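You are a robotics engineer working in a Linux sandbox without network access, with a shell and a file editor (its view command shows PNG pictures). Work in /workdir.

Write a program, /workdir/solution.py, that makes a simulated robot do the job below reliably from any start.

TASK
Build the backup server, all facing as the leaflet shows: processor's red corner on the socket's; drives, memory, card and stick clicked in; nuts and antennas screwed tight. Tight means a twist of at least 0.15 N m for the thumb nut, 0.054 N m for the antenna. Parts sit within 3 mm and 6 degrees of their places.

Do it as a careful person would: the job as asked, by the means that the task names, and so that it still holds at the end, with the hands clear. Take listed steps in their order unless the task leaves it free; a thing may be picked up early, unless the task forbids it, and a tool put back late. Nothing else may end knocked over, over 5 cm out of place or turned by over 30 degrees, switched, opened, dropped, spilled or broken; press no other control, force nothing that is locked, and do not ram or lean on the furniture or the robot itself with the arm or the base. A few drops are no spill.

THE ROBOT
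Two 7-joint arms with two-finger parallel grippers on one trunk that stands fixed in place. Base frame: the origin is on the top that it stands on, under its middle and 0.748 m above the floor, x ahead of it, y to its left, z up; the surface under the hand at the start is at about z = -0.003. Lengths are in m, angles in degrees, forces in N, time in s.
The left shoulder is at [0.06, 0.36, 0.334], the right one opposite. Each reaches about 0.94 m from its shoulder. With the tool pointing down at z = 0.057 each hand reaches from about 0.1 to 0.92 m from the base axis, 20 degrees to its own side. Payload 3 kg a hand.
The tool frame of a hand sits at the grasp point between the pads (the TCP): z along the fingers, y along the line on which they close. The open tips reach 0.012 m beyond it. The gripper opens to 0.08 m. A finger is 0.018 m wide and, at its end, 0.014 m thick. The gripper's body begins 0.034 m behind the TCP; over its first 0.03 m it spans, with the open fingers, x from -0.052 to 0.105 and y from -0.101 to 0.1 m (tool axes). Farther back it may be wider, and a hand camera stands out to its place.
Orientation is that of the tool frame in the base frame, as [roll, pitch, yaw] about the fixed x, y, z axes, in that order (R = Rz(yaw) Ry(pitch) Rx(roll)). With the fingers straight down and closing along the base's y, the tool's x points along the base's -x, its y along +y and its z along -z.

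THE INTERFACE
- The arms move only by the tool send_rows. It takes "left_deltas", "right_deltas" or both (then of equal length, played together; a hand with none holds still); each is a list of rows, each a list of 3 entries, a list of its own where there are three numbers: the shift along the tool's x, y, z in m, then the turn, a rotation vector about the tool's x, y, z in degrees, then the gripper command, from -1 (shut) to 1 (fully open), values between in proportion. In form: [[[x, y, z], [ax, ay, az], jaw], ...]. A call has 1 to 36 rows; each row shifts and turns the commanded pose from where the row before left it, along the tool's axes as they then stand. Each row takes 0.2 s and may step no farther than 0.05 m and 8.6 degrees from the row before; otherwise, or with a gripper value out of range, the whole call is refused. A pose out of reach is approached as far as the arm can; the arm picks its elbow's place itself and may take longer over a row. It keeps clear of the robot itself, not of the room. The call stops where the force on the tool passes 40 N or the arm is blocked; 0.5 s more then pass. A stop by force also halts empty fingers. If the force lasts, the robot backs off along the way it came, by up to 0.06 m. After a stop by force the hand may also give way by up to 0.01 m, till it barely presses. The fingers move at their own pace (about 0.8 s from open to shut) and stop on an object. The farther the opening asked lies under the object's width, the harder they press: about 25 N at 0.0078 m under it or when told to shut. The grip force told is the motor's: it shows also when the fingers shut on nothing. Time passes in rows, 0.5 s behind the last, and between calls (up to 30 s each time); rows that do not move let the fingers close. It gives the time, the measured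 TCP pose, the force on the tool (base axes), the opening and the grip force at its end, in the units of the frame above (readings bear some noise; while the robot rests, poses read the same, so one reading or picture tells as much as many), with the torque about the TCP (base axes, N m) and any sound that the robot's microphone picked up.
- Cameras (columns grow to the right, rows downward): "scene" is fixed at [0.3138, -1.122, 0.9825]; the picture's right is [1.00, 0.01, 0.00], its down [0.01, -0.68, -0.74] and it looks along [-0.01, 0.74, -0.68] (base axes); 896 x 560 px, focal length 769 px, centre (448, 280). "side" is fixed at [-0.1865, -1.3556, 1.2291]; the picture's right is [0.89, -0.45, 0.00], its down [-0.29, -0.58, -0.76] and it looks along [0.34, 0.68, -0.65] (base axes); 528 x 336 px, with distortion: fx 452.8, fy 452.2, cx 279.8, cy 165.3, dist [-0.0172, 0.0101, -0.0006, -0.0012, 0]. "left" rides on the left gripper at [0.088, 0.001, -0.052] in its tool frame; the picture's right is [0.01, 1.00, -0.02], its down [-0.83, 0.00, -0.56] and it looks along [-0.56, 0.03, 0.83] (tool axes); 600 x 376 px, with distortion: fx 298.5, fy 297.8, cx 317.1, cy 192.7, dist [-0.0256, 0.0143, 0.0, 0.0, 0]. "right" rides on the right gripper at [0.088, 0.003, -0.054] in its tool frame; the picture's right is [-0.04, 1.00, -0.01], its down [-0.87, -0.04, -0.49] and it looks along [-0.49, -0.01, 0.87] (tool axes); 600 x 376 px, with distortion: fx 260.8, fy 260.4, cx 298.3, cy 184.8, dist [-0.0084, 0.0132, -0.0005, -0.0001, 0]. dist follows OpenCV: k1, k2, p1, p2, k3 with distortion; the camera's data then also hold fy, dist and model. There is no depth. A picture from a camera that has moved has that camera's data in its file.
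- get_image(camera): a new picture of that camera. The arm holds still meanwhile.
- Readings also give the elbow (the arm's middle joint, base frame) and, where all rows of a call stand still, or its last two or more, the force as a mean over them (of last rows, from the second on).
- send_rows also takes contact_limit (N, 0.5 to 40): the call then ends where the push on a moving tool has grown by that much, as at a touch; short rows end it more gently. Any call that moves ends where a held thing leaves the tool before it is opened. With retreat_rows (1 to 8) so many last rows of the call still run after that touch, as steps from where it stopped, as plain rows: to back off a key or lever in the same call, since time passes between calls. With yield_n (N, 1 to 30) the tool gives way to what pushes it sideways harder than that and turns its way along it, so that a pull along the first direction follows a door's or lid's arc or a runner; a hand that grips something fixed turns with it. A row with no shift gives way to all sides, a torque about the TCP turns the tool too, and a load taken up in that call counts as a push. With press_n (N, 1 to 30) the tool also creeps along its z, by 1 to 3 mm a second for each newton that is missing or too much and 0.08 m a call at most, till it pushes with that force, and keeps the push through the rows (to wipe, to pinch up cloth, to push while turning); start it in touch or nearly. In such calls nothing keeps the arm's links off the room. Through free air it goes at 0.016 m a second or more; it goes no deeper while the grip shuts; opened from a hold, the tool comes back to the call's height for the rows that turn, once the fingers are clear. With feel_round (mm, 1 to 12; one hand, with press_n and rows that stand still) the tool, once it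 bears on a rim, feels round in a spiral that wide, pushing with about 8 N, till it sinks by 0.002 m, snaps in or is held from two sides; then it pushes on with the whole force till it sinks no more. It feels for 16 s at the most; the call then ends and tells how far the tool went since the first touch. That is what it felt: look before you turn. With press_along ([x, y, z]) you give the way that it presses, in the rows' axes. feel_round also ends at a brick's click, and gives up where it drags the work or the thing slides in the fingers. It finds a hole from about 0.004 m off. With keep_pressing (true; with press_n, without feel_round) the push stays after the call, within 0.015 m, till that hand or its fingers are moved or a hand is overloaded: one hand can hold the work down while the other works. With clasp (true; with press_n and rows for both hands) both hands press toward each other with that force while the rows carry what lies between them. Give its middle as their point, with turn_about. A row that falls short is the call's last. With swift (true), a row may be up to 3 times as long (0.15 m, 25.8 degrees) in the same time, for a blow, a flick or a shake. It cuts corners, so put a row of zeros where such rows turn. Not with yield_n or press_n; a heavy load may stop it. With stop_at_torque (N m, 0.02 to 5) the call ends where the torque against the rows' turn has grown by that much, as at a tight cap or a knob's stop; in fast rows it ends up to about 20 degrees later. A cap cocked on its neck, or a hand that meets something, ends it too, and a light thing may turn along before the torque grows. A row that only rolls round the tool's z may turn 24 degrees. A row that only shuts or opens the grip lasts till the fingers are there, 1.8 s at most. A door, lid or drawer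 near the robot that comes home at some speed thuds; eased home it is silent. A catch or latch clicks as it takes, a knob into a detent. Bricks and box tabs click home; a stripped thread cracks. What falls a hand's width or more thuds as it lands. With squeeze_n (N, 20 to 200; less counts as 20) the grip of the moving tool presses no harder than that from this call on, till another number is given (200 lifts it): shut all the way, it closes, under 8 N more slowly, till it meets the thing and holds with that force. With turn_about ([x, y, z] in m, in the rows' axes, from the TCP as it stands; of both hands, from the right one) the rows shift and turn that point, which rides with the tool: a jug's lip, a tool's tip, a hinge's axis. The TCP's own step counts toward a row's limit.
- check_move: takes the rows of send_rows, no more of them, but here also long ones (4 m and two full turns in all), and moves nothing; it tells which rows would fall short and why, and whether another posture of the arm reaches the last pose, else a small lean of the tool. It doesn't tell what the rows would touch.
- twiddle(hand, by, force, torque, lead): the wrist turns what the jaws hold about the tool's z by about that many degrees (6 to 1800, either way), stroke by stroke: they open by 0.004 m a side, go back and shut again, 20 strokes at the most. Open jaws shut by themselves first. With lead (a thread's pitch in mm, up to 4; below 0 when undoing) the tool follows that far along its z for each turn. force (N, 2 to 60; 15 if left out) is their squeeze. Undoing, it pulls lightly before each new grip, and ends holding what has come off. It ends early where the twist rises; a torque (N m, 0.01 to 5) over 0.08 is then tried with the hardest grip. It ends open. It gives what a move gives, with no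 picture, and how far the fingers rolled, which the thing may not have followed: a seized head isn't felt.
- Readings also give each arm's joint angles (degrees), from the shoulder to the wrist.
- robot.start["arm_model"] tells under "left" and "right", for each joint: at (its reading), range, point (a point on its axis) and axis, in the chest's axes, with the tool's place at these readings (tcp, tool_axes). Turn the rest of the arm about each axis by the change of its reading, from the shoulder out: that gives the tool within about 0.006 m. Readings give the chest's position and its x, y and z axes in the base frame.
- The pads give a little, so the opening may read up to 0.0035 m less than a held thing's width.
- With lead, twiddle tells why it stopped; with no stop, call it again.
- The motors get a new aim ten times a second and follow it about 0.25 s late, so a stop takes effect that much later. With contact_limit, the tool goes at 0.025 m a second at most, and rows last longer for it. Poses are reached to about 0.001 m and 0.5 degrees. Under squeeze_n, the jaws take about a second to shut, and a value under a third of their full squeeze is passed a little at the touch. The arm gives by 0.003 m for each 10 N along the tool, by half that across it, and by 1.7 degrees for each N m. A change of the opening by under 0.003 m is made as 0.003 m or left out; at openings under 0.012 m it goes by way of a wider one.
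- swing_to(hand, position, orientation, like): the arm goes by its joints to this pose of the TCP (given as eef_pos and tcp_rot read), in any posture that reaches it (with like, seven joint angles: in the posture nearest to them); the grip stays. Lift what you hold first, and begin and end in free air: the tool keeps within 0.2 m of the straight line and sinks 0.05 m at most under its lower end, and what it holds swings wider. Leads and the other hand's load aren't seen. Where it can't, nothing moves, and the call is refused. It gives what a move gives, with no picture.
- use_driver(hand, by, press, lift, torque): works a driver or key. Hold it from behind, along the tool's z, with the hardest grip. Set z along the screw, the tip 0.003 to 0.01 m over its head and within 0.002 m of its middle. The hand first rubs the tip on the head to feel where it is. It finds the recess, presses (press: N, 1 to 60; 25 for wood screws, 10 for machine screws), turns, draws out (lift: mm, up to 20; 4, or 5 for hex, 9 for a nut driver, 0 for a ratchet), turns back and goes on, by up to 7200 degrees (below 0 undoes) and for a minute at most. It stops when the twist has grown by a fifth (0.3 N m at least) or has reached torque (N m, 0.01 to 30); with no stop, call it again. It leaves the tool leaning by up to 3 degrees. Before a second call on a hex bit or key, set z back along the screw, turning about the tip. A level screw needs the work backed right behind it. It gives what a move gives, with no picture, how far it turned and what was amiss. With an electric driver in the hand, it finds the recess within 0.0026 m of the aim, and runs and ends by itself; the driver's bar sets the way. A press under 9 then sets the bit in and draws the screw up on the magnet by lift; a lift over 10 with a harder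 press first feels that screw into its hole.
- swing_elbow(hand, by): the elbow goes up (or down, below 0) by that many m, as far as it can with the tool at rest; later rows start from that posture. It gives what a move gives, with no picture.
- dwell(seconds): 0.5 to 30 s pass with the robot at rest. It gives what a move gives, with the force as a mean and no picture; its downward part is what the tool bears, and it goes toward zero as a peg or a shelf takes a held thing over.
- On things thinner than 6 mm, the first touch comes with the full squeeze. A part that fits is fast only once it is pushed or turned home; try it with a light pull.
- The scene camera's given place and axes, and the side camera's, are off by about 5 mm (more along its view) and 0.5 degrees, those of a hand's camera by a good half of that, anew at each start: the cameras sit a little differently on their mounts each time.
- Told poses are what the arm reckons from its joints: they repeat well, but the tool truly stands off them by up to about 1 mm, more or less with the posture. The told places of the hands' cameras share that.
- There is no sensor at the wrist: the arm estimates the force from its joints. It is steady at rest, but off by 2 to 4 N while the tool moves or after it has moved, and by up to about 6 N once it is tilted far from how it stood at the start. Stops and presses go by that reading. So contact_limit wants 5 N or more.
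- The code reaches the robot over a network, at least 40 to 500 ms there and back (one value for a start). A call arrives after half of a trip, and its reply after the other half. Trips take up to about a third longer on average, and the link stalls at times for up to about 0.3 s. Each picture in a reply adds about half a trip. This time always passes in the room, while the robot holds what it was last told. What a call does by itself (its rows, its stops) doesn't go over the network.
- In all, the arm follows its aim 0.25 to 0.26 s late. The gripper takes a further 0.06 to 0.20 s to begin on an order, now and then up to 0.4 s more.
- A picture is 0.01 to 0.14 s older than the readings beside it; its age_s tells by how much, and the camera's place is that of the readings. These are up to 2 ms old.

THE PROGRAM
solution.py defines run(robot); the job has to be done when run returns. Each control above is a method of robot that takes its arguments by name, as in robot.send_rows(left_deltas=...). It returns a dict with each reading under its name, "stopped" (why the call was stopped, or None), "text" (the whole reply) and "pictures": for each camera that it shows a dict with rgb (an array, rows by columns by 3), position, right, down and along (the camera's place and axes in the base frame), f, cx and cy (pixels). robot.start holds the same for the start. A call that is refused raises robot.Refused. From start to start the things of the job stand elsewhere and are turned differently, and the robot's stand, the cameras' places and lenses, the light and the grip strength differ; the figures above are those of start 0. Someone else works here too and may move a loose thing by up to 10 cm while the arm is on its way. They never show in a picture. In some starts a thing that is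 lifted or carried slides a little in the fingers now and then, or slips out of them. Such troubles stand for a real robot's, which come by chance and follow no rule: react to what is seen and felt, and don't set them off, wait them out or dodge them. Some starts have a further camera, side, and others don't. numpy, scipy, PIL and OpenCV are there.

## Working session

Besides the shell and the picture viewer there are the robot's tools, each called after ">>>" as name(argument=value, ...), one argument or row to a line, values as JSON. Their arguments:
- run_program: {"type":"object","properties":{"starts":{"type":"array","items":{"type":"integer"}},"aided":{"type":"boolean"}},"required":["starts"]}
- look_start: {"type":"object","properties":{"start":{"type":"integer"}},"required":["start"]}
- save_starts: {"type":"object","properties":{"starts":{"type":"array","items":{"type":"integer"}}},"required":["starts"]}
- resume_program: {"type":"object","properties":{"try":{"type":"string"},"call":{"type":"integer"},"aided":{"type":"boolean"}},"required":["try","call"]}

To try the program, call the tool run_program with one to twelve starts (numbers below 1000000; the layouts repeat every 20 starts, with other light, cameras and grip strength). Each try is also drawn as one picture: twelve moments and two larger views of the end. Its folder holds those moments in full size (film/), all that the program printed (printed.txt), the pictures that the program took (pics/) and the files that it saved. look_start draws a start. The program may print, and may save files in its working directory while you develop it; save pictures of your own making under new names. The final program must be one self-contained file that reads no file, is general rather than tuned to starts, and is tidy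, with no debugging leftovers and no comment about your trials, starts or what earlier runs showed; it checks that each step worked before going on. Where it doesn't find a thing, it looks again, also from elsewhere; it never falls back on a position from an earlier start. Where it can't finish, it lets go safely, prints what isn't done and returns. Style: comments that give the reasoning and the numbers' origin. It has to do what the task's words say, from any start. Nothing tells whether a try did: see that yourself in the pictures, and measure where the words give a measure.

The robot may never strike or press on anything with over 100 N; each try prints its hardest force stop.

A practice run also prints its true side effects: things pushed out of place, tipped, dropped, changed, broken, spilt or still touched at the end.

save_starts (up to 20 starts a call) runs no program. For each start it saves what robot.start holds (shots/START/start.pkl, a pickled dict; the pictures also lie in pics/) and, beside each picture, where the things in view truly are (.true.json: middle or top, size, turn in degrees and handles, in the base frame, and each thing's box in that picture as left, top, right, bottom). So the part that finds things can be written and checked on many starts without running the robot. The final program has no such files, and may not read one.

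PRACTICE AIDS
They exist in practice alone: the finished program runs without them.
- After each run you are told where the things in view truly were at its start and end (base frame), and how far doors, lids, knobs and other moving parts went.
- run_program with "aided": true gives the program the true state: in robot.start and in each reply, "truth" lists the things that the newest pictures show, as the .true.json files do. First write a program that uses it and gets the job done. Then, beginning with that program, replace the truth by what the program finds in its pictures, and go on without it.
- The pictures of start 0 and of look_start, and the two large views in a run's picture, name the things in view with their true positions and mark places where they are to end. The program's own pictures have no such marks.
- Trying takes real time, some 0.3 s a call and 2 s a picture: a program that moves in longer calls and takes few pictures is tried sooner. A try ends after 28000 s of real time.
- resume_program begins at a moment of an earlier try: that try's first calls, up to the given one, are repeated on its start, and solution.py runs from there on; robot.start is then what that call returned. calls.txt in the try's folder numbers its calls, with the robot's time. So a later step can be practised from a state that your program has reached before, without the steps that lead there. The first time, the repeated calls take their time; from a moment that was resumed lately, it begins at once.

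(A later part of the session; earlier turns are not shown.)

```bash
cd /workdir && cat src/45_find.py src/55_grip.py
```

```text
# ---------------------------------------------------------------------------------------------
# Finding things
# ---------------------------------------------------------------------------------------------

WORK_AREA = (40, 680, -640, 640)        # x and y of the table in front of the robot
LIKELY, SURE = 0.32, 0.55               # shares of an outline: clutter bears out a quarter of any
MAP_STEP = 2                            # about a pixel and a half in the survey


def level(area, z, step=MAP_STEP):
    x, y = np.meshgrid(np.arange(area[0], area[1] + 1, step), np.arange(area[2], area[3] + 1, step))
    return np.dstack([x, y, np.full(x.shape, float(z))])


def area_round(point, reach):
    return point[0] - reach, point[0] + reach, point[1] - reach, point[1] + reach


def read_map(values, area, points):
    return sample(values, (points[..., :2] - area[::2]) / MAP_STEP, cv2.INTER_LINEAR)


def turned_pattern(pattern, yaw):
    middle = (len(pattern) - 1) / 2
    return cv2.warpAffine(np.float32(pattern), cv2.getRotationMatrix2D((middle, middle), -yaw, 1), pattern.shape)


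def overlay(views, grid, colour):
    """How much of the colour the pictures agree on at the grid's points, and where two or more see."""
    pixels = [view.pixels(grid) for view in views]
    valid = np.array([view.valid[view.index(at)] for view, at in zip(views, pixels)])
    tints = np.array([view.tint(at, colour) for view, at in zip(views, pixels)])
    count = np.float32(np.maximum(valid.sum(0), 1))
    mean = (valid * tints).sum(0) / count
    return mean - 0.7 * np.sqrt((valid * (tints - mean) ** 2).sum(0) / count), count > 1


def find_server(views):
    """The server, to some 4 mm: the bare green of its board is looked for in a map from above."""
    grid = level((0, 640, -440, 440), PRINT_TOP - 4, 4)
    green = np.float32(ramp(overlay(views, grid, 'green')[0], -0.1, 0.4))
    points, sky, tried = level((-180, 180) * 2, 0, 4).reshape(-1, 3), 1e4 * UP, []
    for scale in (0.93, 0.97, 1.01, 1.05):
        under, over = (SERVER.hides(points / scale + (PRINT_TOP + up) * UP, sky).reshape(91, 91) for up in (-1, 1))
        for yaw in range(0, 360, 2):
            match = cv2.matchTemplate(green, turned_pattern(under & ~over, yaw), cv2.TM_CCOEFF_NORMED)
            _, score, _, (column, row) = cv2.minMaxLoc(match)
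            tried.append((score, *grid[row + 45, column + 45, :2], yaw, scale))
    _, x, y, yaw, scale = max(tried)
    return Body(SERVER, shift(x, y, -4) @ turn(z=yaw), scale)


def find_leaflet(views, table):
    """The leaflet, which the hands must keep clear of, by the two dark pictures in its lowest row."""
    strip = level((-400, 400, 4, 96), 0, 4)
    x, y, _ = np.moveaxis(level((-200, 200, 4, 96), 0, 4), 2, 0)
    dark = np.float32((abs(x - 119) < 56) & (abs(y - 46) < 35) | (abs(x + 42) / 60 + abs(y - 50) / 36 < 1))
    tried = []
    for ahead, yaw in itertools.product(range(400, 680, 10), range(-20, 21, 5)):
        pose = shift(ahead, 0, table) @ turn(z=yaw)
        match = cv2.matchTemplate(overlay(views, apply(pose @ LEAN_BACK, strip), 'black')[0], dark, cv2.TM_CCOEFF_NORMED)
        tried.append((match.max(), pose @ shift(y=200 - 4 * match.argmax())))
    return fit(Body(LEAFLET, max(tried, key=lambda pair: pair[0])[1]), views, leeway(6, 2, 0, 3))[0]


def balance(server, views):
    """Take the tops of the memory slots as each camera's white."""
    spots = server.world([(x + dx, y + dy, MEMORY.rim + 0.2)
                          for x, y in MEMORY_SLOTS for dx in range(-30, 31, 10) for dy in (-4, 4)])
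    for mount in {view.mount for view in views}:
        colours = [view.rgb[view.index(view.pixels(spots[view.sees(spots, [server])]))]
                   for view in views if view.mount is mount]
        mount.white = np.median(np.vstack(colours + [mount.white]), axis=0)


def find_ground(views, server):
    """A map of the work area: 1 on table and mats, 0 on the trays, the leaflet and the robot.

    Table and mats are pale and warm. Patches of that under 20 mm do not count, and holes in it under
    140 mm are what stands there. It fades out at its border, where a tray's rim could pass for a part.
    """
    grid = level(WORK_AREA, server.pose[2, 3] + MAT / 2)
    warm, seen = overlay(views, grid, 'warm')
    usual = np.median(warm[seen])
    bare = seen & (warm > min(0.35 * usual, 0.25)) & (warm < usual + 1.3) | (Body(TRAY, server.pose, 1.1).distance(grid) < 10)
    small, large = (cv2.getStructuringElement(cv2.MORPH_ELLIPSE, (size // MAP_STEP + 1,) * 2) for size in (20, 140))
    _, patches = cv2.connectedComponents(cv2.morphologyEx(np.uint8(bare), cv2.MORPH_OPEN, small))
    wide = (patches > 0) & (np.bincount(patches.flat)[patches] * MAP_STEP ** 2 > 120 ** 2)
    ground = cv2.morphologyEx(np.pad(np.uint8(wide), 40), cv2.MORPH_CLOSE, large)
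    return ramp(cv2.distanceTransform(ground, cv2.DIST_L2, 3)[40:-40, 40:-40] * MAP_STEP, 5, 30)


def guesses(body, colour, depths, views, area, weight):
    """Likely places of the body (shifted level and turned about the vertical), with their contrast.

    A point on the body has its colour from all sides; a point in the air beside it only from some.
    So the pictures are laid over each other in planes some `depths` under its top, and these maps
    are searched for its cross-sections. They have to stand out to both sides, as no mere edge does.
    """
    top, reach = body.corners[:, 2].max(), length(body.corners[:, :2]).max()
    places, half = level(area, 0), MAP_STEP * int(reach / MAP_STEP + 6)
    yaws = np.arange(0, 180, np.degrees(1.5 * MAP_STEP / reach))
    match = np.zeros((len(yaws), 2, *places.shape[:2]), np.float32)
    for depth in depths:
        agreed, seen = overlay(views, level(area, top - depth), colour)
        weight = weight * cv2.erode(np.uint8(seen), np.ones((7, 7)))
        around = level((-half, half) * 2, top - depth)
        outside = body.distance(around) / MAP_STEP
        inner, rim = ramp(outside, 0.5, -0.5), (outside > 1) & (outside < 4)
        for j, side in enumerate((rim & (around[..., 1] >= 0), rim & (around[..., 1] <= 0))):
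            for i, yaw in enumerate(yaws):
                match[i, j] += cv2.filter2D(agreed, -1, turned_pattern(inner / inner.sum() - side / side.sum(), yaw))
    match = match.min(1) * np.float32(weight / len(depths))
    peaks, found = match.max(0), []
    for i, j in np.argwhere((peaks == cv2.dilate(peaks, np.ones((9, 9)))) & (peaks > 0.15)):
        pose = shift(*places[i, j]) @ turn(z=yaws[match[:, i, j].argmax()])
        on, off = (read_map(agreed, area, apply(pose, around[None, zone]))
                   for zone in (inner > 0.9 * inner.max(), (outside > 2.5) & (outside < 5.5)))
        contrast = min(peaks[i, j], on.mean() - np.percentile(off, 88))
        if contrast > 0.08:
            found.append((body.at(pose @ body.pose), contrast))
    return found


def resting(kind, scale, attitude, z):
    """A part in that attitude, lengthwise along x, with its middle over the origin and its lowest point at z."""
    long, wide, _ = np.ptp(apply(attitude, kind.shape.corners), axis=0)
    body = Body(kind.shape, turn(z=90 * (wide > long + 1)) @ attitude, scale)
    return body.at(shift(*-body.middle[:2], z - body.bottom) @ body.pose)


def stands_free(body, others, margin=-1):
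    """Whether the body is neither in nor under another."""
    return not any(body.gap(other) < margin or other.hides(body.middle[None], 1e4 * UP)[0] for other in others)


def redder(body, spots, normal, views, others):
    """For each picture of a face: a weight for how well it shows, and how much redder the first spots are."""
    for view in views:
        weight = min(280 * unit(view.eye - body.middle) @ body.pose[:3, :3] @ normal / length(view.eye - body.middle), 1)
        if weight > 0.15:
            red, plain = (view.tint(view.pixels(points[None]), 'red')[0, view.sees(points, [body, *others])]
                          for points in map(body.world, spots))
            if len(red) and len(plain):
                yield weight, np.median(red) - np.median(plain)


def front_shown(kind, body, views, others):
    """The pictures' votes on whether the red corner, chip or label is where the body has it: above 0 if so.

    A near picture from straight ahead gives some 0.3 either way, one from aside or afar less.
    """
    normal, halfway = (UP, 0.25) if kind is PROCESSOR else (FRONT[:3, 2], 0.6)
    return sum(weight * np.clip(more - halfway, -0.4, 0.4) for weight, more in redder(body, kind.front, normal, views, others))


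def seems_reversed(kind, body, views, others):
    """Whether the contacts, plug or label show at the other end. A drive's plain back says nothing."""
    votes = 0.0
    for side in (-1, 1):
        spots = [lattice(kind.shape.high[0] * np.linspace(-0.5, 0.5, 5), side * (kind.shape.high[1] + 0.3), height)
                 for height in kind.ends]
        votes += sum(weight * more for weight, more in redder(body, spots, (0, side, 0), views, others) if abs(more) > 0.3)
    seems_reversed.note = round(float(votes), 2) #dev
    return votes < 0


def likenesses(kind, body, end_for_end=False):
    """The body in each of its turns that leave its outline as it is."""
    middle = shift(*kind.shape.middle[2] * body.scale * UP)
    return [body.at(body.pose @ middle @ turn(y=180 * end_for_end) @ turn(z=angle) @ inverse(middle))
            for angle in range(0, 360, 90 if kind is PROCESSOR else min(kind.period, 180))]


def faced(kind, body, views, others):
    """The body turned so that it faces as the pictures show it. Only what has fallen can be the other way up."""
    turned = likenesses(kind, body, bool(kind.ends) and lean_of(body.pose) > 20 and seems_reversed(kind, body, views, others))
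    if kind.front: faced.note = [round(float(front_shown(kind, one, views, others)), 2) for one in turned] #dev
    return max(turned, key=lambda one: front_shown(kind, one, views, others)) if kind.front else turned[0]


class Part:
    def __init__(self, kind):
        self.kind = kind
        self.body = None            # None while it is not found
        self.last_seen = None       # its place when it was lost
        self.seat = None            # its pose on the server, once it has entered its seat
        self.home = False
        self.turned = 0             # how far it has been screwed on
        self.passed_over = 0        # how often no hand got at it
        self.missed = []            # the tool's poses at which a grasp has failed

    def sits_at(self, place):
        return self.seat is not None and length(self.seat[:2, 3] / self.body.scale - place) < 8

    def lose(self):
        self.last_seen, self.body, self.seat = self.body.middle, None, None


class Scene:
    """What is known of the things on the table."""

    def __init__(self, shoulders):
        self.server = self.ground = None
        self.table = -np.inf        # its height
        self.fixed = [Body(TRUNK, np.eye(4))] + [Body(COLUMN, shift(*shoulder)) for shoulder in shoulders]
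        self.other_hand = []        # while it holds out a part
        self.parts = [Part(kind) for kind in PLAINEST_FIRST for _ in kind.places]
        self.first_views, self.first_found = [], []
        self.refuted = []           # (kind, place) where a closer look or a grasp found none

    def bodies(self, *but):
        found = [part.body for part in self.parts if part not in but] + [self.server] + self.fixed + self.other_hand
        return [body for body in found if body is not None and body not in but]

    def room(self, bodies, but=None):
        """The least gap to anything. Fingers and parts may go down to the table, the rest stays over the holders."""
        heights = [one.bottom - self.table - (HOLDER_TOP if one.shape in (PALM, CAMERA) else -4) for one in bodies]
        return min(heights + [one.gap(other) for one in bodies for other in self.bodies(but)])

    def open_place(self, shoulder, but):
        """The place in easy reach that is farthest from all things, and from the holders by the parts' first places."""
        grid = level(WORK_AREA, self.table + 15)[::5, ::5]
        rooms = [cv2.distanceTransform(np.uint8(self.ground > 0), cv2.DIST_L2, 3)[::5, ::5] * MAP_STEP,
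                 200 - abs(length((grid - shoulder)[..., :2]) - 500),
                 *(body.distance(grid) for body in self.bodies(but)), *(body.distance(grid) - 15 for body in self.first_found)]
        return grid.reshape(-1, 3)[np.min(rooms, axis=0).argmax(), :2]

    def seat(self, kind, place, angle):
        return shift(*np.r_[place, kind.floor] * self.server.scale) @ turn(z=kind.yaw + angle)

    def put_server(self, server):
        self.server = server
        for part in self.parts:
            if part.seat is not None:
                part.body = part.body.at(server.pose @ part.seat)

    def support(self, view, held):
        """The share of the outlines of the server and the parts in it that the picture bears out."""
        bodies = [self.server] + [part.body for part in self.parts if part.home]
        edges = [edges for body in bodies for edges in edges_of(body, [view], self.bodies(body, held), 3)]
        return best_step(edges, leeway(0.3, 0.1), 3, 10)[1] if edges else 0.0

    def settled(self, body):
        """The body laid level, and on the table, a mat or the pedestal if it is near one of these."""
        axes = body.pose[:3, :3].T
        upmost = max([*axes, *-axes], key=lambda axis: axis[2])
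        body = body.spun(np.degrees(np.arccos(min(upmost[2], 1))), unit(np.cross(upmost, UP)))
        over = min(body.bottom - self.table - np.array([0, MAT, PEDESTAL]) * body.scale, key=abs)
        return body.at(shift(z=-over * (abs(over) < 5)) @ body.pose)

    def measure(self, body, views, others, doubt, aslant):
        """The fit of a part that is some `doubt` mm off. Even if it may lie aslant, level is likelier."""
        yaw = 75 * doubt / body.shape.radius
        starts, fits = [body], []
        if aslant:
            for lean in (7, 3):     # its top is what showed its colour, so that stays in place
                top = shift(*body.middle[:2], body.corners[:, 2].max())
                body, score = fit(body, views, leeway_about(top, body, (doubt, doubt, 3, lean, lean, yaw)), others, 100)
            starts, fits = starts + [body], [(body, score - 0.08)]
        return best(fits + [fit(self.settled(start), views, leeway(doubt, 0.4, 0, yaw), others) for start in starts])

    def credit(self, kind, body, views, known):
        """0 to 1: what else speaks for a find, beside its outline and its colour."""
        credit = 0.6 ** sum(other is kind and length(place - body.middle) < 10 for other, place in self.refuted)
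        if kind is PROCESSOR:
            credit *= 0.6 + 0.4 * ramp(front_shown(kind, body, views, known), -0.3, 0.1)
        return credit

    def novelty(self, kind, body, views):
        """0 to 1: whether its colour has come there since the first survey."""
        spots = (body.middle + 0.6 * (body.world(body.shape.frame) - body.middle))[None]
        now, before = (overlay(some, spots, kind.colour)[0].mean() for some in (views, self.first_views))
        return ramp(now - before, 0.03, 0.2)

    def search(self, kind, views, area, known, attitudes, anywhere=False):
        """Parts of that kind in the area, apart from the known bodies, as (body, merit).

        Colour proposes them, and their edges have to bear them out. What has fallen may be
        `anywhere`: aslant, and on top of other things.
        """
        scale, ground = self.server.scale, np.maximum(self.ground, 0.9 * anywhere)
        floors = [0, MAT] + [PEDESTAL] * (kind is PROCESSOR or anywhere) + [28, 40, 54] * anywhere
        margin = -6 if anywhere else 6 if kind is CELL else -1      # any bluish edge could pass for the cell
        weight, proposed, found = read_map(ground, WORK_AREA, level(area, 0)), [], []
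        for floor, attitude in itertools.product(floors, attitudes):
            depths = kind.depths if lean_of(attitude) < 45 else (3 if kind.tight else 1,)
            body = resting(kind, scale, attitude, self.table + floor * scale)
            proposed += guesses(body, kind.colour, depths, views, area, weight)
        if anywhere:
            proposed = [(body, min(contrast, 0.1 + self.novelty(kind, body, views))) for body, contrast in proposed]
        free = (guess for guess in sorted(proposed, key=lambda guess: -guess[1]) if stands_free(guess[0], known, margin))
        for body, contrast in itertools.islice(free, (4 + 2 * len(kind.places)) * min(len(floors), 3)):
            yaws = (0, 45, 90, 135) if kind is CELL else (0,)       # a mere glint may be all of its colour
            body, score = best(self.measure(faced(kind, body.spun(yaw), views, known), views, known, 2.0, anywhere)
                               for yaw in yaws)
            inside = read_map(ground, WORK_AREA, body.middle[None, None]).item()
            gap = min(body.gap(other) for other in known)
            if anywhere and (gap < -2.5 or gap > 4 and body.bottom > self.table + HOLDER_TOP):
                continue                                            # it would be in another thing, or in the air
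            found.append((body, score * np.sqrt(min(contrast / 0.3, 1)) * inside * self.credit(kind, body, views, known)))
            body.note = contrast, score #dev
        return found

    def find_missing(self, views, area, anywhere=False):
        """Look for each part that is not found: standing, then lying, and at last anywhere."""
        for kind in PLAINEST_FIRST:
            stages = [(UPRIGHT, False), (kind.fallen, False)] + [(UPRIGHT + kind.fallen, True)] * anywhere
            found, prior = [], 1.0
            for part in [part for part in self.parts if part.kind is kind and part.body is None]:
                known = self.bodies()
                while stages and best(found)[1] < SURE:
                    more = self.search(kind, views, area, known, *stages.pop(0))
                    found, prior = found + [(body, prior * merit) for body, merit in more], 0.9
                body, merit = best(found)
                if merit > LIKELY:
                    part.body = faced(kind, body, views, known)
                    found = [pair for pair in found if stands_free(pair[0], [body], 3)]
                log('  found', kind.name, round(merit, 2), len(stages), part.body and (np.array(body.note), six(body.pose), true_error(part)), quiet=merit > .45 and not anywhere) #dev


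# ---------------------------------------------------------------------------------------------
# Ways to hold a part
# ---------------------------------------------------------------------------------------------

BETWEEN_PADS = lattice(np.linspace(-8, 8, 7), np.arange(-45, 45.1, 0.25), (-4, 2, 8, 10, 11.5))
SIDES = [turn(), turn(x=180), turn(x=90), turn(x=-90), turn(y=90), turn(y=-90)]
MEETING_PLACE = (380, 0, 330)       # in easy reach of both hands, and over the leaflet's top
HOVER = 10                          # of the fingertips over a part, before they go down
HOPELESS = 400                      # of an arm's effort


@dataclass(eq=False)
class Grip:
    """A hand on a part, in the part's frame."""

    arm: Arm
    part: Part
    hold: np.ndarray                # the tool's pose
    lift: np.ndarray                # the shift that takes the fingers off it
    width: float
    opening: float
    cost: float
    seat: np.ndarray = None         # where it goes in the server's frame; None if to the other hand

    @property
    def tool(self):
        return self.part.body.pose @ self.hold

    @property
    def hover(self):
        return self.part.body.pose @ shift(*self.lift) @ self.hold

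    @property
    def overlap(self):
        """How far the fingers reach down the part."""
        return length(self.lift) - HOVER

    def hand(self, pose, opening):
        return self.arm.hand(pose @ self.hold, opening)


def between_pads(hold, planned):
    """The hold once the pads have centred the part and laid it flat against them, as in the planned one."""
    off = inverse(hold) @ planned
    return hold @ inverse(shift(y=-off[1, 3]) @ turn(*np.degrees(np.cross(off[:3, 1], [0, 1, 0]))))


def grips_at(arms, part, base, headings, pitches, cost=0.0):
    """The grips that have the fingertips at `base`, a pose in the part's frame with z towards the hand."""
    body = part.body.at(np.eye(4))
    clear = apply(inverse(base), body.corners)[:, 2].max() + HOVER
    for heading, pitch in itertools.product(headings, pitches):
        over_tips = TIP * np.cos(np.radians(pitch)) + 9 * abs(np.sin(np.radians(pitch)))
        tool = tool_pose((0, 0, over_tips), heading, pitch)
        met = BETWEEN_PADS[body.distance(apply(base @ tool, BETWEEN_PADS)) < 0.1, 1]
        if len(met) and np.ptp(met) < WIDEST - 5:
            tool, width = tool @ shift(y=(met.min() + met.max()) / 2), np.ptp(met)
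            # Taken by its ends, a plate is centred where its slot leaves least play; the cell's rim is round.
            poor = 25 * (part.kind.clicks and width < 12) + 50 * (part.kind is CELL and width > 12)
            for arm in arms:
                yield Grip(arm, part, base @ tool, clear * base[:3, 2], width, min(width + 12, WIDEST),
                           cost + 1.2 * abs(pitch) + poor)


def grips_from_top(arms, part, seats, server):
    """The grips with which a part can go into one of the seats; at need higher up, or off a plate's middle."""
    kind, seated = part.kind, part.seat is not None
    plate = kind in (MEMORY, CARD, DRIVE)
    for more, along in itertools.product((0, 3, 7)[:2 + plate], (0, -8, 8, -16, 16) if plate else (0,)):
        headings = (0, 180) if along else range(0, 360, kind.headings)
        pitches = [0] if kind.tight and seated else range(-60, 61, 15 if kind.tight else 10 if along else 5)
        base = shift(along, 0, kind.tips * server.scale + more)
        cost = 150 * more / (kind.shape.high[2] - kind.tips) + 4 * abs(along)
        for grip, seat in itertools.product(grips_at(arms, part, base, headings, pitches, cost), seats):
            tool = server.pose @ seat @ grip.hold
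            regrip = bool(kind.tight) and lean_of(tool) < 179       # the wrist screws only about its own axis
            folded = bool(kind.tight) * max(420 - length(grip.arm.wrist(tool)), 0)
            yield replace(grip, seat=seat, cost=grip.cost + grip.arm.effort(tool) + 90 * regrip + 0.2 * folded)


def grips_from_above(arms, part):
    """The grips that pick a part up however it lies, some off its middle to leave the other hand room."""
    body = part.body
    round_one = part.kind is (NUT if abs(body.pose[2, 2]) > 0.7 else CELL)     # as seen from above
    for side, across in itertools.product(SIDES, range(0, 180, 30 if round_one else 90)):
        if (body.pose @ side)[2, 2] > 0.6:
            frame = shift(*body.shape.middle * body.scale) @ side @ turn(z=across)
            long, _, high = np.ptp(apply(inverse(frame), body.shape.corners), axis=0)
            depth = min(high * body.scale - 0.3, 20) - high * body.scale / 2
            for along in np.arange(-30, 31, 7.5):               # at 7.5 a pad still covers a round part's middle
                if abs(along) < 0.48 * long:
                    yield from grips_at(arms, part, frame @ shift(along, 0, -depth), (0, 180), range(-45, 46, 15),
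                                        0.5 * abs(along))


def with_room(grips, scene):
    """Those grips for which the hand has room where the part is, the easiest first."""
    def cost_of(grip):
        missed = sum((apart(grip.tool, tool) < (10, 25)).all() for tool in grip.part.missed)
        return grip.cost + grip.arm.effort(grip.tool) + 20 * missed

    cramped, rooms = [], {}
    for cost, grip in sorted(((cost_of(grip), grip) for grip in grips), key=lambda pair: pair[0]):
        if cost > HOPELESS:
            break
        for grip.opening in (grip.opening, min(grip.width + 6, WIDEST)):
            key = grip.arm, grip.hold.tobytes(), grip.opening
            if key not in rooms:
                rooms[key] = scene.room(grip.hand(grip.part.body.pose, grip.opening), grip.part)
            grip.note = round(cost), round(rooms[key], 1) #dev
            if rooms[key] >= (3 if grip.part.seat is None else 1):      # the server is known more exactly
                yield grip
                break
        else:
            cramped += [grip] * int(rooms[key] > 0)
    yield from cramped


def fits_at_seat(grip, scene, spare=1.5):
    """Whether the hand has so many mm to spare at the seat; the fingertips alone may come 1.5 mm lower."""
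    hand = grip.hand(scene.server.pose @ grip.seat, grip.width + 5)
    return scene.room([one.at(shift(z=1.5 * (one.shape is FINGER)) @ one.pose) for one in hand], grip.part) > spare


def meetings(giver, takers):
    """Each (taker, the part's pose between the hands) that keeps the hands apart, the easiest first."""
    def pose_for(taker, swivel):
        one, other = giver.hold[:3, 2], taker.hold[:3, 2]
        across = unit(other - one + 1e-3) * giver.arm.side      # each hand comes from its own side,
        ahead = unit(np.cross(across, -one - other + 0.05 * (giver.hold[:3, 0] + taker.hold[:3, 0] + 0.1)))
        pose = shift(*-giver.hold[:3, 3])                       # and both alike from above
        pose[:3] = np.array([ahead, across, np.cross(ahead, across)]) @ pose[:3]
        return shift(*MEETING_PLACE) @ turn(z=swivel) @ pose

    found = []
    for taker in takers:
        giving, taking = giver.hand(np.eye(4), giver.width + 3), taker.hand(np.eye(4), taker.width + 3)
        if giving[0].gap(taking[0]) > 4:
            gap = min(one.gap(other) for one in giving for other in taking)
            for pose in [pose_for(taker, swivel) for swivel in (0, 30, -30) if gap > 1.5]:
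                effort = giver.arm.effort(pose @ giver.hold) + taker.arm.effort(pose @ taker.hold)
                found.append((taker.cost + effort - 4 * min(gap, 6), taker, pose))
    return [option[1:] for option in sorted(found, key=lambda option: option[0])]
```

```bash
cd /workdir && cat src/10_head.py src/30_models.py src/40_vision.py
```

```text
import itertools
from dataclasses import dataclass, replace

import cv2
import numpy as np
from scipy.spatial.transform import Rotation


# ---------------------------------------------------------------------------------------------
# The kit. Sizes are those of the parts at a tray length of 280 mm; the common scale is measured.
# A part stands on its origin, is thinnest along its y, and shows its label or chip towards -y.
# ---------------------------------------------------------------------------------------------

FRONT = turn(x=90)                  # lays a drawing in (x, height) on a part's front
BACK = turn(z=180) @ FRONT
UPRIGHT, FLAT, ON_EDGE, UPSIDE_DOWN = (turn(),), (FRONT, BACK), (turn(y=90), turn(y=-90)), (turn(x=180),)
SOCKET = (-83, -36)
STUDS = [(-119, -36), (-47, -36)]
POSTS = [(36, 68), (116, 68)]
MEMORY_SLOTS = [(-83, 54), (-83, 24)]
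BAYS = [(34, -4), (62, -4), (90, -4), (118, -4)]
CARD_SLOT, CELL_SLOT, STICK_SLOT = (-12, 40), (-12, -50), (76, -66)
PRINT_TOP = 19
PITCH = 0.8                         # of an M5 thread


def lattice(xs, ys, zs):
    return np.stack(np.meshgrid(xs, ys, zs), axis=-1).reshape(-1, 3)


def slot(place, outer, mouth, top, edges):
    return [block(*place, *outer, PRINT_TOP, top, edges=edges), mark(oblong(*place, *mouth, top))]


def server_pieces():
    pieces = [block(0, 0, 280, 174, 0, 16, edges=''), block(0, 0, 270, 164, 16, PRINT_TOP, edges='t'),
              block(76, -4, 107.6, 81.7, PRINT_TOP, 56, edges='ts'),
              block(*SOCKET, 47.4, 47.4, PRINT_TOP, 23, edges='b')]
    pieces += [mark(oblong(*bay, 10.5, 71, 56)) for bay in BAYS]
    for place in MEMORY_SLOTS:
        pieces += slot(place, (77, 12), (68.6, 3.6), 29, 'tsb')
    pieces += slot(CARD_SLOT, (12, 63), (3.7, 54.7), 29, 'ts')
    pieces += slot(CELL_SLOT, (11.8, 29), (4.2, 21.2), 28, 'ts')
    pieces += slot(STICK_SLOT, (19, 11.4), (12.6, 5), 32, 'ts')
    for angle in (0, 90, 180, 270):
        corner = shift(*SOCKET) @ turn(z=angle)
        pieces += [block(side * 18, 21.5, 11.5, 4.4, 23, 26.5, edges='', at=corner) for side in (-1, 1)]
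        wall = [(23.7, 23.7), (12.2, 23.7), (12.2, 19.3), (19.3, 19.3), (19.3, 12.2), (23.7, 12.2)]
        pieces.append(mark([(x, y, 26.5) for x, y in wall], at=corner))
    for stud, post in zip(STUDS, POSTS):
        pieces += [rod(*stud, 5, 5, PRINT_TOP, 80, edges=''), rod(*post, 10, 5, PRINT_TOP, 39, edges='')]
    return pieces


SERVER = Shape(server_pieces(), 3.0)
TRAY = Shape(SERVER.pieces[:2])

# An A3 sheet that leans back by 30 degrees, with the dark view from above in its lowest row.
LEAN_BACK = turn(z=-90) @ turn(x=60)
LEAFLET = Shape([block(0, 148.5, 420, 297, -4, 0, 't', LEAN_BACK), mark(oblong(119, 46, 112, 70, 0), at=LEAN_BACK)], 6)
MAT, PEDESTAL = 8.4, 17.6           # what the parts stand on, over the table
HOLDER_TOP = 30                     # of the tallest holder on a mat


@dataclass(eq=False)
class Kind:
    """A sort of part."""

    name: str
    shape: Shape
    colour: str             # by which it stands out ...
    depths: tuple           # ... this far under its top
    places: list            # of its seats on the server
    yaw: float              # on the server, as the leaflet shows it
    period: int             # the turn after which it looks the same
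    rim: float              # the height of its bottom where it first meets its seat,
    floor: float            # and where it is home
    tips: float             # how far over its bottom the fingertips stay, clear of holder and seat
    headings: int           # the hand can take it at each multiple of this turn
    fallen: tuple = FLAT    # how else it may lie
    mouth: float = 4.5      # how far under the rim it sinks without force, at least
    clicks: bool = False
    thread: float = 0.0     # the degrees by which a screwed part runs down freely, at least
    tight: float = 0.0      # the twist in N m that the task asks of a screwed part
    front: tuple = ()       # two sets of points that tell how it faces: the first is the redder one
    ends: tuple = ()        # two heights that tell which way up it is: its faces are redder at the first


PROCESSOR = Kind(
    'processor', Shape([block(0, 0, 37.5, 37.5, 0, 2, 'b'), block(0, 0, 34.8, 34.8, 2, 5.2, 'tb'),
                        mark([(-17, -17, 5.2), (-5, -17, 5.2), (-17, -5, 5.2)])]),
    'steel', (0.5,), [SOCKET], yaw=0, period=360, rim=26.5, floor=23, tips=0.4,
    headings=90, fallen=(), mouth=3.2, front=([(-13.5, -13.5, 5.8)], [(-4, -4, 5.8)]))
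MEMORY = Kind(
    'memory module', Shape([block(0, 0, 68, 3, 0, 32), *(mark(oblong(x, 19.8, 12.2, 14.5, 1.6), at=face)
                                                         for x in (-24, -8, 8, 24) for face in (FRONT, BACK))], 3),
    'teal', (1.5,), MEMORY_SLOTS, yaw=0, period=180, rim=29, floor=21, tips=13,
    headings=90, mouth=2.3, clicks=True, ends=(2.5, 29.5))
CARD = Kind(
    'network card', Shape([block(0, 0, 54, 3, 0, 48), block(0, 27, 25.5, 23, 1.5, 4, 't', FRONT)]),
    'red', (3,), [CARD_SLOT], yaw=90, period=360, rim=29, floor=21, tips=27,
    headings=90, mouth=2.3, clicks=True, ends=(45.5, 2.5),
    front=(lattice((-20, 20), -1.8, (24, 34, 43)), lattice((-7, 7), -4.3, (24, 33))))
CELL = Kind(
    'coin cell', Shape([rod(0, 10, 20, 20, -1.6, 1.6, at=FRONT)]),
    'steel', (1.5,), [CELL_SLOT], yaw=90, period=180, rim=28, floor=20.5, tips=10.5, headings=90)
HEAT_SINK = Kind(
    'heat sink', Shape([block(0, 0, 88, 48, 0, 4), *(mark(ring(x, 0, 6.8, 4, 12)) for x in (-36, 36)),
                        *(block(4.8 * k, 0, 2, 48, 4, 28, 'ts' if abs(k) == 5 else 't') for k in range(-5, 6))], 4),
    'steel', (24.5,), [SOCKET], yaw=0, period=180, rim=80, floor=28.5, tips=8,
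    headings=180, fallen=FLAT + UPSIDE_DOWN)
FAN = Kind(
    'cooling fan', Shape([block(0, 0, 88, 50, 0, 12), mark(ring(0, 0, 44.4, 12)), mark(ring(0, 0, 18, 11.6)),
                          *(mark(ring(x, 0, 7, 12, 12)) for x in (-36, 36))], 3),
    'black', (1,), [SOCKET], yaw=0, period=180, rim=80, floor=56.5, tips=2, headings=180)
NUT = Kind(
    'thumb nut', Shape([rod(0, 0, 22, 22, 4, 16), rod(0, 0, 12, 12, 0, 4, 'sb'), mark(ring(0, 0, 5.5, 16, 12))]),
    'yellow', (2,), STUDS, yaw=0, period=30, rim=80, floor=68.5, tips=5,
    headings=30, fallen=FLAT + UPSIDE_DOWN, thread=2100, tight=0.15)
ANTENNA = Kind(
    'antenna', Shape([rod(0, 0, 12, 8, 14, 100, 'ts'), rod(0, 0, 12, 12, 0, 14, 'sb')], 4),
    'black', (8, 60), POSTS, yaw=0, period=30, rim=39, floor=30.3, tips=78,
    headings=30, thread=760, tight=0.054)
STICK = Kind(
    'boot stick', Shape([block(0, 0, 17.2, 7.4, 13, 51.5), block(0, 0, 12, 4.5, 0, 13, 'sb')]),
    'yellow', (4,), [STICK_SLOT], yaw=0, period=180, rim=32, floor=21, tips=38,
    headings=90, fallen=FLAT + ON_EDGE, mouth=3.8, clicks=True, ends=(45, 6.5))
DRIVE = Kind(
    'hard drive', Shape([block(0, 0, 70, 9.5, 0, 100), mark(oblong(0, 68, 58, 48, 4.8), at=FRONT)], 3),
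    'steel', (1,), BAYS, yaw=90, period=360, rim=56, floor=20.5, tips=80,
    headings=90, fallen=FLAT + ON_EDGE, clicks=True, ends=(64, 36),
    front=(lattice((-22, 0, 22), -5.1, (55, 80, 87)), lattice((-25, 0, 25), 0, 100.3)))
LEAFLET_ORDER = [PROCESSOR, MEMORY, CARD, CELL, HEAT_SINK, FAN, NUT, ANTENNA, STICK, DRIVE]
PLAINEST_FIRST = [FAN, HEAT_SINK, MEMORY, DRIVE, CARD, STICK, ANTENNA, PROCESSOR, NUT, CELL]

# The hand in the tool's frame (a finger from its pad outwards), and its camera in its own.
TIP = 12
FINGER = Shape([block(0, 7, 18, 14, -6, TIP), Piece(oblong(0, 20, 21, 12, -22), oblong(0, 10, 18, 8, -6)),
                block(0, 20, 27, 28, -36, -24)])
PALM = Shape([Piece(oblong(0, 0, 62, 206, -105), oblong(0, 0, 38, 200, -34)), block(-36, 0, 34, 44, -82, -43.5),
              rod(0, 0, 96, 96, -270, -105), block(0, 0, 40, 190, -150, -105)])
CAMERA = Shape([block(0, 0, 28, 28, -26, 2), block(0, 45, 10, 62, -20, -8)])
COLUMN = Shape([rod(0, 0, 160, 160, -340, 60)])         # under a shoulder; the robot keeps the hands off it
# The trunk's foot, plate and pole, with the 8 mm at which the arms begin to swerve.
TRUNK = Shape([rod(0, 0, 126, 126, 0, 90), block(-12, 0, 200, 66, 80, 118),
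               block(0, 0, 50, 50, 0, 500, at=shift(z=100) @ turn(y=-14))])


# ---------------------------------------------------------------------------------------------
# Pictures, and fitting shapes to the edges in them
# ---------------------------------------------------------------------------------------------

# Hues drift by some 20 degrees, so a colour is only a direction among the logarithms of R, G and B.
COLOURS = {'red': (1, -0.8, -0.2), 'teal': (-1, 0.7, 0.3), 'green': (-0.7, 1, -0.3), 'yellow': (0.3, 0.7, -1),
           'steel': (-1.1, -0.7, 2), 'warm': (1.2, 0.8, -2), 'black': (-0.3, -0.3, 0)}


def ramp(value, zero, one):
    return np.clip((value - zero) / (one - zero), 0, 1)


class Mount:
    """Where a camera sits on its hand: as told, and the error of that once it is measured."""

    def __init__(self):
        self.readings, self.told, self.error = [], np.eye(4), np.eye(4)
        self.white = np.full(3, 130.0)

    def note(self, reading):
        """The tool's angles are told to 0.1 degrees only, so the mean of many readings is kept."""
        if len(self.readings) < 12:
            self.readings.append(reading)
            self.told = shift(*np.median(self.readings, axis=0)[:3, 3])
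            self.told[:3, :3] = Rotation.from_matrix(np.array(self.readings)[:, :3, :3]).mean().as_matrix()

    @property
    def pose(self):
        return self.told @ self.error


def fingers(tool, width):
    return [Body(FINGER, tool @ turn(z=angle) @ shift(y=width / 2)) for angle in (0, 180)]


def sample(image, pixels, how=cv2.INTER_CUBIC):
    pixels = np.float32(pixels)
    return cv2.remap(image, pixels[..., 0], pixels[..., 1], how, borderMode=cv2.BORDER_REPLICATE)


class View:
    """A hand camera's picture, freed of distortion; what the fingers cover is not valid."""

    def __init__(self, picture, mount, tool, width):
        self.mount = mount
        self.focal = np.array([picture['f'], picture.get('fy', picture['f'])])
        self.centre = np.array([picture['cx'], picture['cy']]) - 0.5    # told from the pixel's corner
        lens = np.array([[self.focal[0], 0, self.centre[0]], [0, self.focal[1], self.centre[1]], [0, 0, 1]])
        size = picture['rgb'].shape[1::-1]
        u, v = cv2.initUndistortRectifyMap(lens, np.float64(picture.get('dist', np.zeros(5))), None, lens, size,
                                           cv2.CV_32FC1)
        plain = sample(np.float32(picture['rgb']), np.dstack([u, v]), cv2.INTER_LANCZOS4)
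        self.rgb = cv2.GaussianBlur(plain.clip(0, 255), (0, 0), 0.6)
        self.valid = np.pad(((u > 3) & (v > 3) & (u < size[0] - 4) & (v < size[1] - 4))[3:-3, 3:-3], 3)
        self.told = shift(*1000 * np.asarray(picture['position']))
        self.told[:3, :3] = Rotation.from_matrix(np.c_[picture['right'], picture['down'], picture['along']]).as_matrix()
        self.slack = np.eye(4)          # what the arm's reckoning is off by in this one posture
        self.load = []                  # what the hand carries hides a part of the picture, too
        mount.note(inverse(tool) @ self.told)
        covered = np.zeros(self.valid.shape, np.uint8)
        for finger in fingers(self.tool, width):
            for corners in finger.world(FINGER.corners).reshape(-1, 8, 3):
                cv2.fillConvexPoly(covered, cv2.convexHull(np.int32(self.pixels(corners).clip(-5e3, 5e3))), 1)
        self.valid &= cv2.dilate(covered, np.ones((11, 11), np.uint8)) == 0

    @property
    def camera(self):
        return self.told @ self.mount.error @ self.slack

    @property
    def eye(self):
        return self.camera[:3, 3]

    @property
    def tool(self):
        return self.told @ inverse(self.mount.told)

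    def pixels(self, points):
        seen = apply(inverse(self.camera), points)
        return seen[..., :2] / np.maximum(seen[..., 2:], 1e-3) * self.focal + self.centre

    def index(self, pixels):
        whole = np.clip(np.round(pixels), 0, np.array(self.valid.shape[::-1]) - 1).astype(int)
        return whole[..., 1], whole[..., 0]

    def tint(self, pixels, colour):
        """How much of that colour the picture has at the pixels: 0 for white."""
        rgb = sample(self.rgb, pixels, cv2.INTER_LINEAR) + 8        # keeps the grain out of the dark
        return np.maximum(np.log(rgb / np.float32(self.mount.white + 8)) @ np.float32(COLOURS[colour]), -1)

    def sees(self, points, others=()):
        """Which points lie in the picture and behind none of the others."""
        seen = self.valid[self.index(self.pixels(points))]
        for body in (*self.load, *others):
            if seen.any():
                seen[seen] = ~body.hides(points[seen], self.eye)
        return seen

    def outline(self, body, others=()):
        """The numbers of the body's edge points that show here."""
        shape = body.shape
        towards = unit(body.local(self.eye) - shape.points)
        one, other = (towards * shape.one).sum(1), (towards * shape.other).sum(1)
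        shown = np.flatnonzero(np.where(shape.crease, np.maximum(one, other) > 0.1, (one > 0) != (other > 0)))
        lifted = body.world(shape.points[shown] + 0.5 * (shape.one[shown] + shape.other[shown]))
        return shown[self.sees(lifted, [body, *others])]


class Edges:
    """What one picture shows across a body's outline, up to `reach` pixels to either side.

    For each point and each offset, `place` is the offset of the picture's edge next to it and
    `trust` (0 to 1) says how distinct that edge is.
    """

    def __init__(self, view, body, shown, reach):
        shape = body.shape
        points = body.world(shape.points[shown])
        pixels = view.pixels(points)
        along = view.pixels(body.world(shape.points[shown] + shape.along[shown])) - pixels
        self.share = np.minimum(length(along) * shape.share[shown] / 3, 1)      # 3 pixels make one measure
        along = unit(along)
        across = along[:, ::-1] * [-1, 1]
        offsets = np.arange(-2 * reach - 2, 2 * reach + 3) / 2
        strip = pixels[:, None] + offsets[:, None] * across[:, None]
        colour = sum(sample(view.rgb, strip + step * along[:, None]) for step in (-1.2, 0, 1.2)) / 3
        slope = length(colour[:, 2:] - colour[:, :-2])
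        before, here, after = slope[:, :-2], slope[:, 1:-1], slope[:, 2:]
        offsets = offsets[2:-2]
        place = offsets + 0.25 * np.clip((before - after) / (before - 2 * here + after - 1e-6), -1, 1)
        strength = here / (3 + 0.06 * colour[:, 2:-2].mean(2))                  # against grain and shading
        trust = (here >= before) * (here > after) * strength ** 2 / (strength ** 2 + 1)
        trust *= view.valid[view.index(strip[:, 2:-2])]
        nearness = np.float32(1 / (1 + (offsets[:, None] - offsets) ** 2))
        nearest = (trust[:, None, :] * nearness).argmax(2)
        self.place, self.trust = np.take_along_axis(place, nearest, 1), np.take_along_axis(trust, nearest, 1)
        # Pixels across the edge for each mm, degree or unit of scale of the body or the camera.
        seen = apply(inverse(view.camera), points)
        pull = np.c_[across * view.focal, -(across * view.focal * seen[:, :2]).sum(1) / seen[:, 2]] / seen[:, 2:]
        self.by_camera = -np.c_[pull, np.radians(np.cross(seen, pull))]
        pull, lever = pull @ view.camera[:3, :3].T, points - body.pose[:3, 3]
        self.by_body = np.c_[pull, np.radians(np.cross(lever, pull)), (pull * lever).sum(1)]


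def edges_of(body, views, others, reach):
    shown = [view.outline(body, others) for view in views]
    return [Edges(view, body, numbers, reach) for view, numbers in zip(views, shown) if len(numbers)]


def best_step(edges, ways, reach, tries):
    """The sum of the `ways` (rows of 7, one standard deviation each) that lays the outline on edges.

    Like edges lie side by side (fins, slots), so the robust fit starts from many random sums.
    """
    place, trust, share, moves = (np.concatenate([getattr(e, name) for e in edges])
                                  for name in ('place', 'trust', 'share', 'by_body'))
    moves = moves @ ways.T
    count, free = moves.shape
    squares = (moves[:, :, None] * moves[:, None, :]).reshape(count, -1)
    steps = np.random.default_rng(0).normal(size=(tries, free)) * np.linspace(0, 1.2, tries)[:, None] ** 0.3
    for width in (3, 2, 2, 1.5, 1.5, 1, 1, 1):
        offsets = steps @ moves.T
        at = np.arange(count), np.clip(np.round(2 * (offsets + reach)), 0, 4 * reach).astype(int)
        weight = share * trust[at] / (1 + ((place[at] - offsets) / width) ** 2) ** 2
        stiffness = (weight @ squares).reshape(-1, free, free) + np.eye(free)
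        steps = np.linalg.solve(stiffness, ((weight * place[at]) @ moves)[..., None])[..., 0]
    chosen = (weight.sum(1) - 0.5 * (steps ** 2).sum(1)).argmax()
    return steps[chosen] @ ways, weight[chosen].sum() / (share.sum() + 5)      # a few points prove little


def leeway(place=0.0, height=0.0, lean=0.0, yaw=0.0, scale=0.0):
    return np.diag([place, place, height, lean, lean, yaw, scale])


def leeway_about(frame, body, spread):
    """The ways in which a body may be off by so many mm along and degrees about the frame's axes."""
    lever, axes = body.pose[:3, 3] - frame[:3, 3], frame[:3, :3].T
    shifts = [np.r_[axis, 0, 0, 0, 0] for axis in axes]
    turns = [np.r_[np.cross(np.radians(axis), lever), axis, 0] for axis in axes]
    return np.array(shifts + turns) * np.array(spread)[:, None]


def best(fits):
    return max(fits, key=lambda pair: pair[1], default=(None, 0.0))


def fit(body, views, ways, others=(), tries=60):
    """The body moved onto the pictures' edges, and the share of its outline that they bear out."""
    rough = edges_of(body, views, others, 1)
    if not rough:
        return body, 0.0
    doubt = np.percentile(length(np.vstack([e.by_body for e in rough]) @ ways.T), 90)
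    score = 0.0
    for reach, count in ((int(min(3 + 2.5 * doubt, 20)), tries), (3, 1), (3, 1)):
        edges = edges_of(body, views, others, reach)
        if not edges:
            return body, 0.0
        step, score = best_step(edges, ways, reach, count)
        body = Body(body.shape, nudged(body.pose, step, body.pose[:3, 3]), body.scale * (1 + step[6]))
    return body, score


def calibrate(server, views, ways):
    """Fit the server's pose and scale together with the errors of the cameras' mounts.

    The mounts are told some 3 mm and 0.3 degrees off, far more than a slot's play. Each picture is
    first laid on the server by itself; the joint fit then hands that slack over to the mounts.
    """
    mounts = list(dict.fromkeys(view.mount for view in views))
    scores = []
    for view in views:
        alone, score = fit(server, [view], ways, tries=200)
        view.slack = view.slack @ inverse(view.camera) @ server.pose @ inverse(alone.pose) @ view.camera
        scores.append(score)
    used = [view for view, score in zip(views, scores) if score > 0.65 * np.median(scores)]
    first = 7 + 6 * len(mounts)
    for loose in (8, 4, 2, 1, 1, 1, 1, 1):
        errors = [mount.error for mount in mounts] + [view.slack for view in used]
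        state = np.concatenate([np.zeros(7)] + [np.r_[error[:3, 3], rotvec(error)] for error in errors])
        spread = np.r_[10, 10, 10, 1e-3, 1e-3, 5, 0.05, np.tile(np.repeat([3, 0.5], 3), len(mounts)),
                       np.tile(np.repeat([0.25, 0.05], 3), len(used)) * loose]
        stiffness, load = np.diag(spread ** -2), -state / spread ** 2
        for number, view in enumerate(used):
            for edges in edges_of(server, [view], (), 2):
                off = edges.place[:, 4]
                weight = edges.share * edges.trust[:, 4] / (1 + off ** 2) ** 2
                moves = np.c_[edges.by_body, edges.by_camera, edges.by_camera]
                at = np.r_[:7, 7 + 6 * mounts.index(view.mount) + np.r_[:6], first + 6 * number + np.r_[:6]]
                stiffness[np.ix_(at, at)] += moves.T @ (moves * weight[:, None])
                load[at] += moves.T @ (weight * off)
        step = np.linalg.solve(stiffness, load)
        server = Body(SERVER, nudged(server.pose, step, server.pose[:3, 3]), server.scale * (1 + step[6]))
        changes = [shift(*change[:3]) @ turn(*change[3:]) for change in step[7:].reshape(-1, 6)]
        for mount, change in zip(mounts, changes):
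            mount.error = mount.error @ change
        for view, change in zip(used, changes[len(mounts):]):
            view.slack = view.slack @ change
    for view in views:
        view.slack = np.eye(4)
    return server
```

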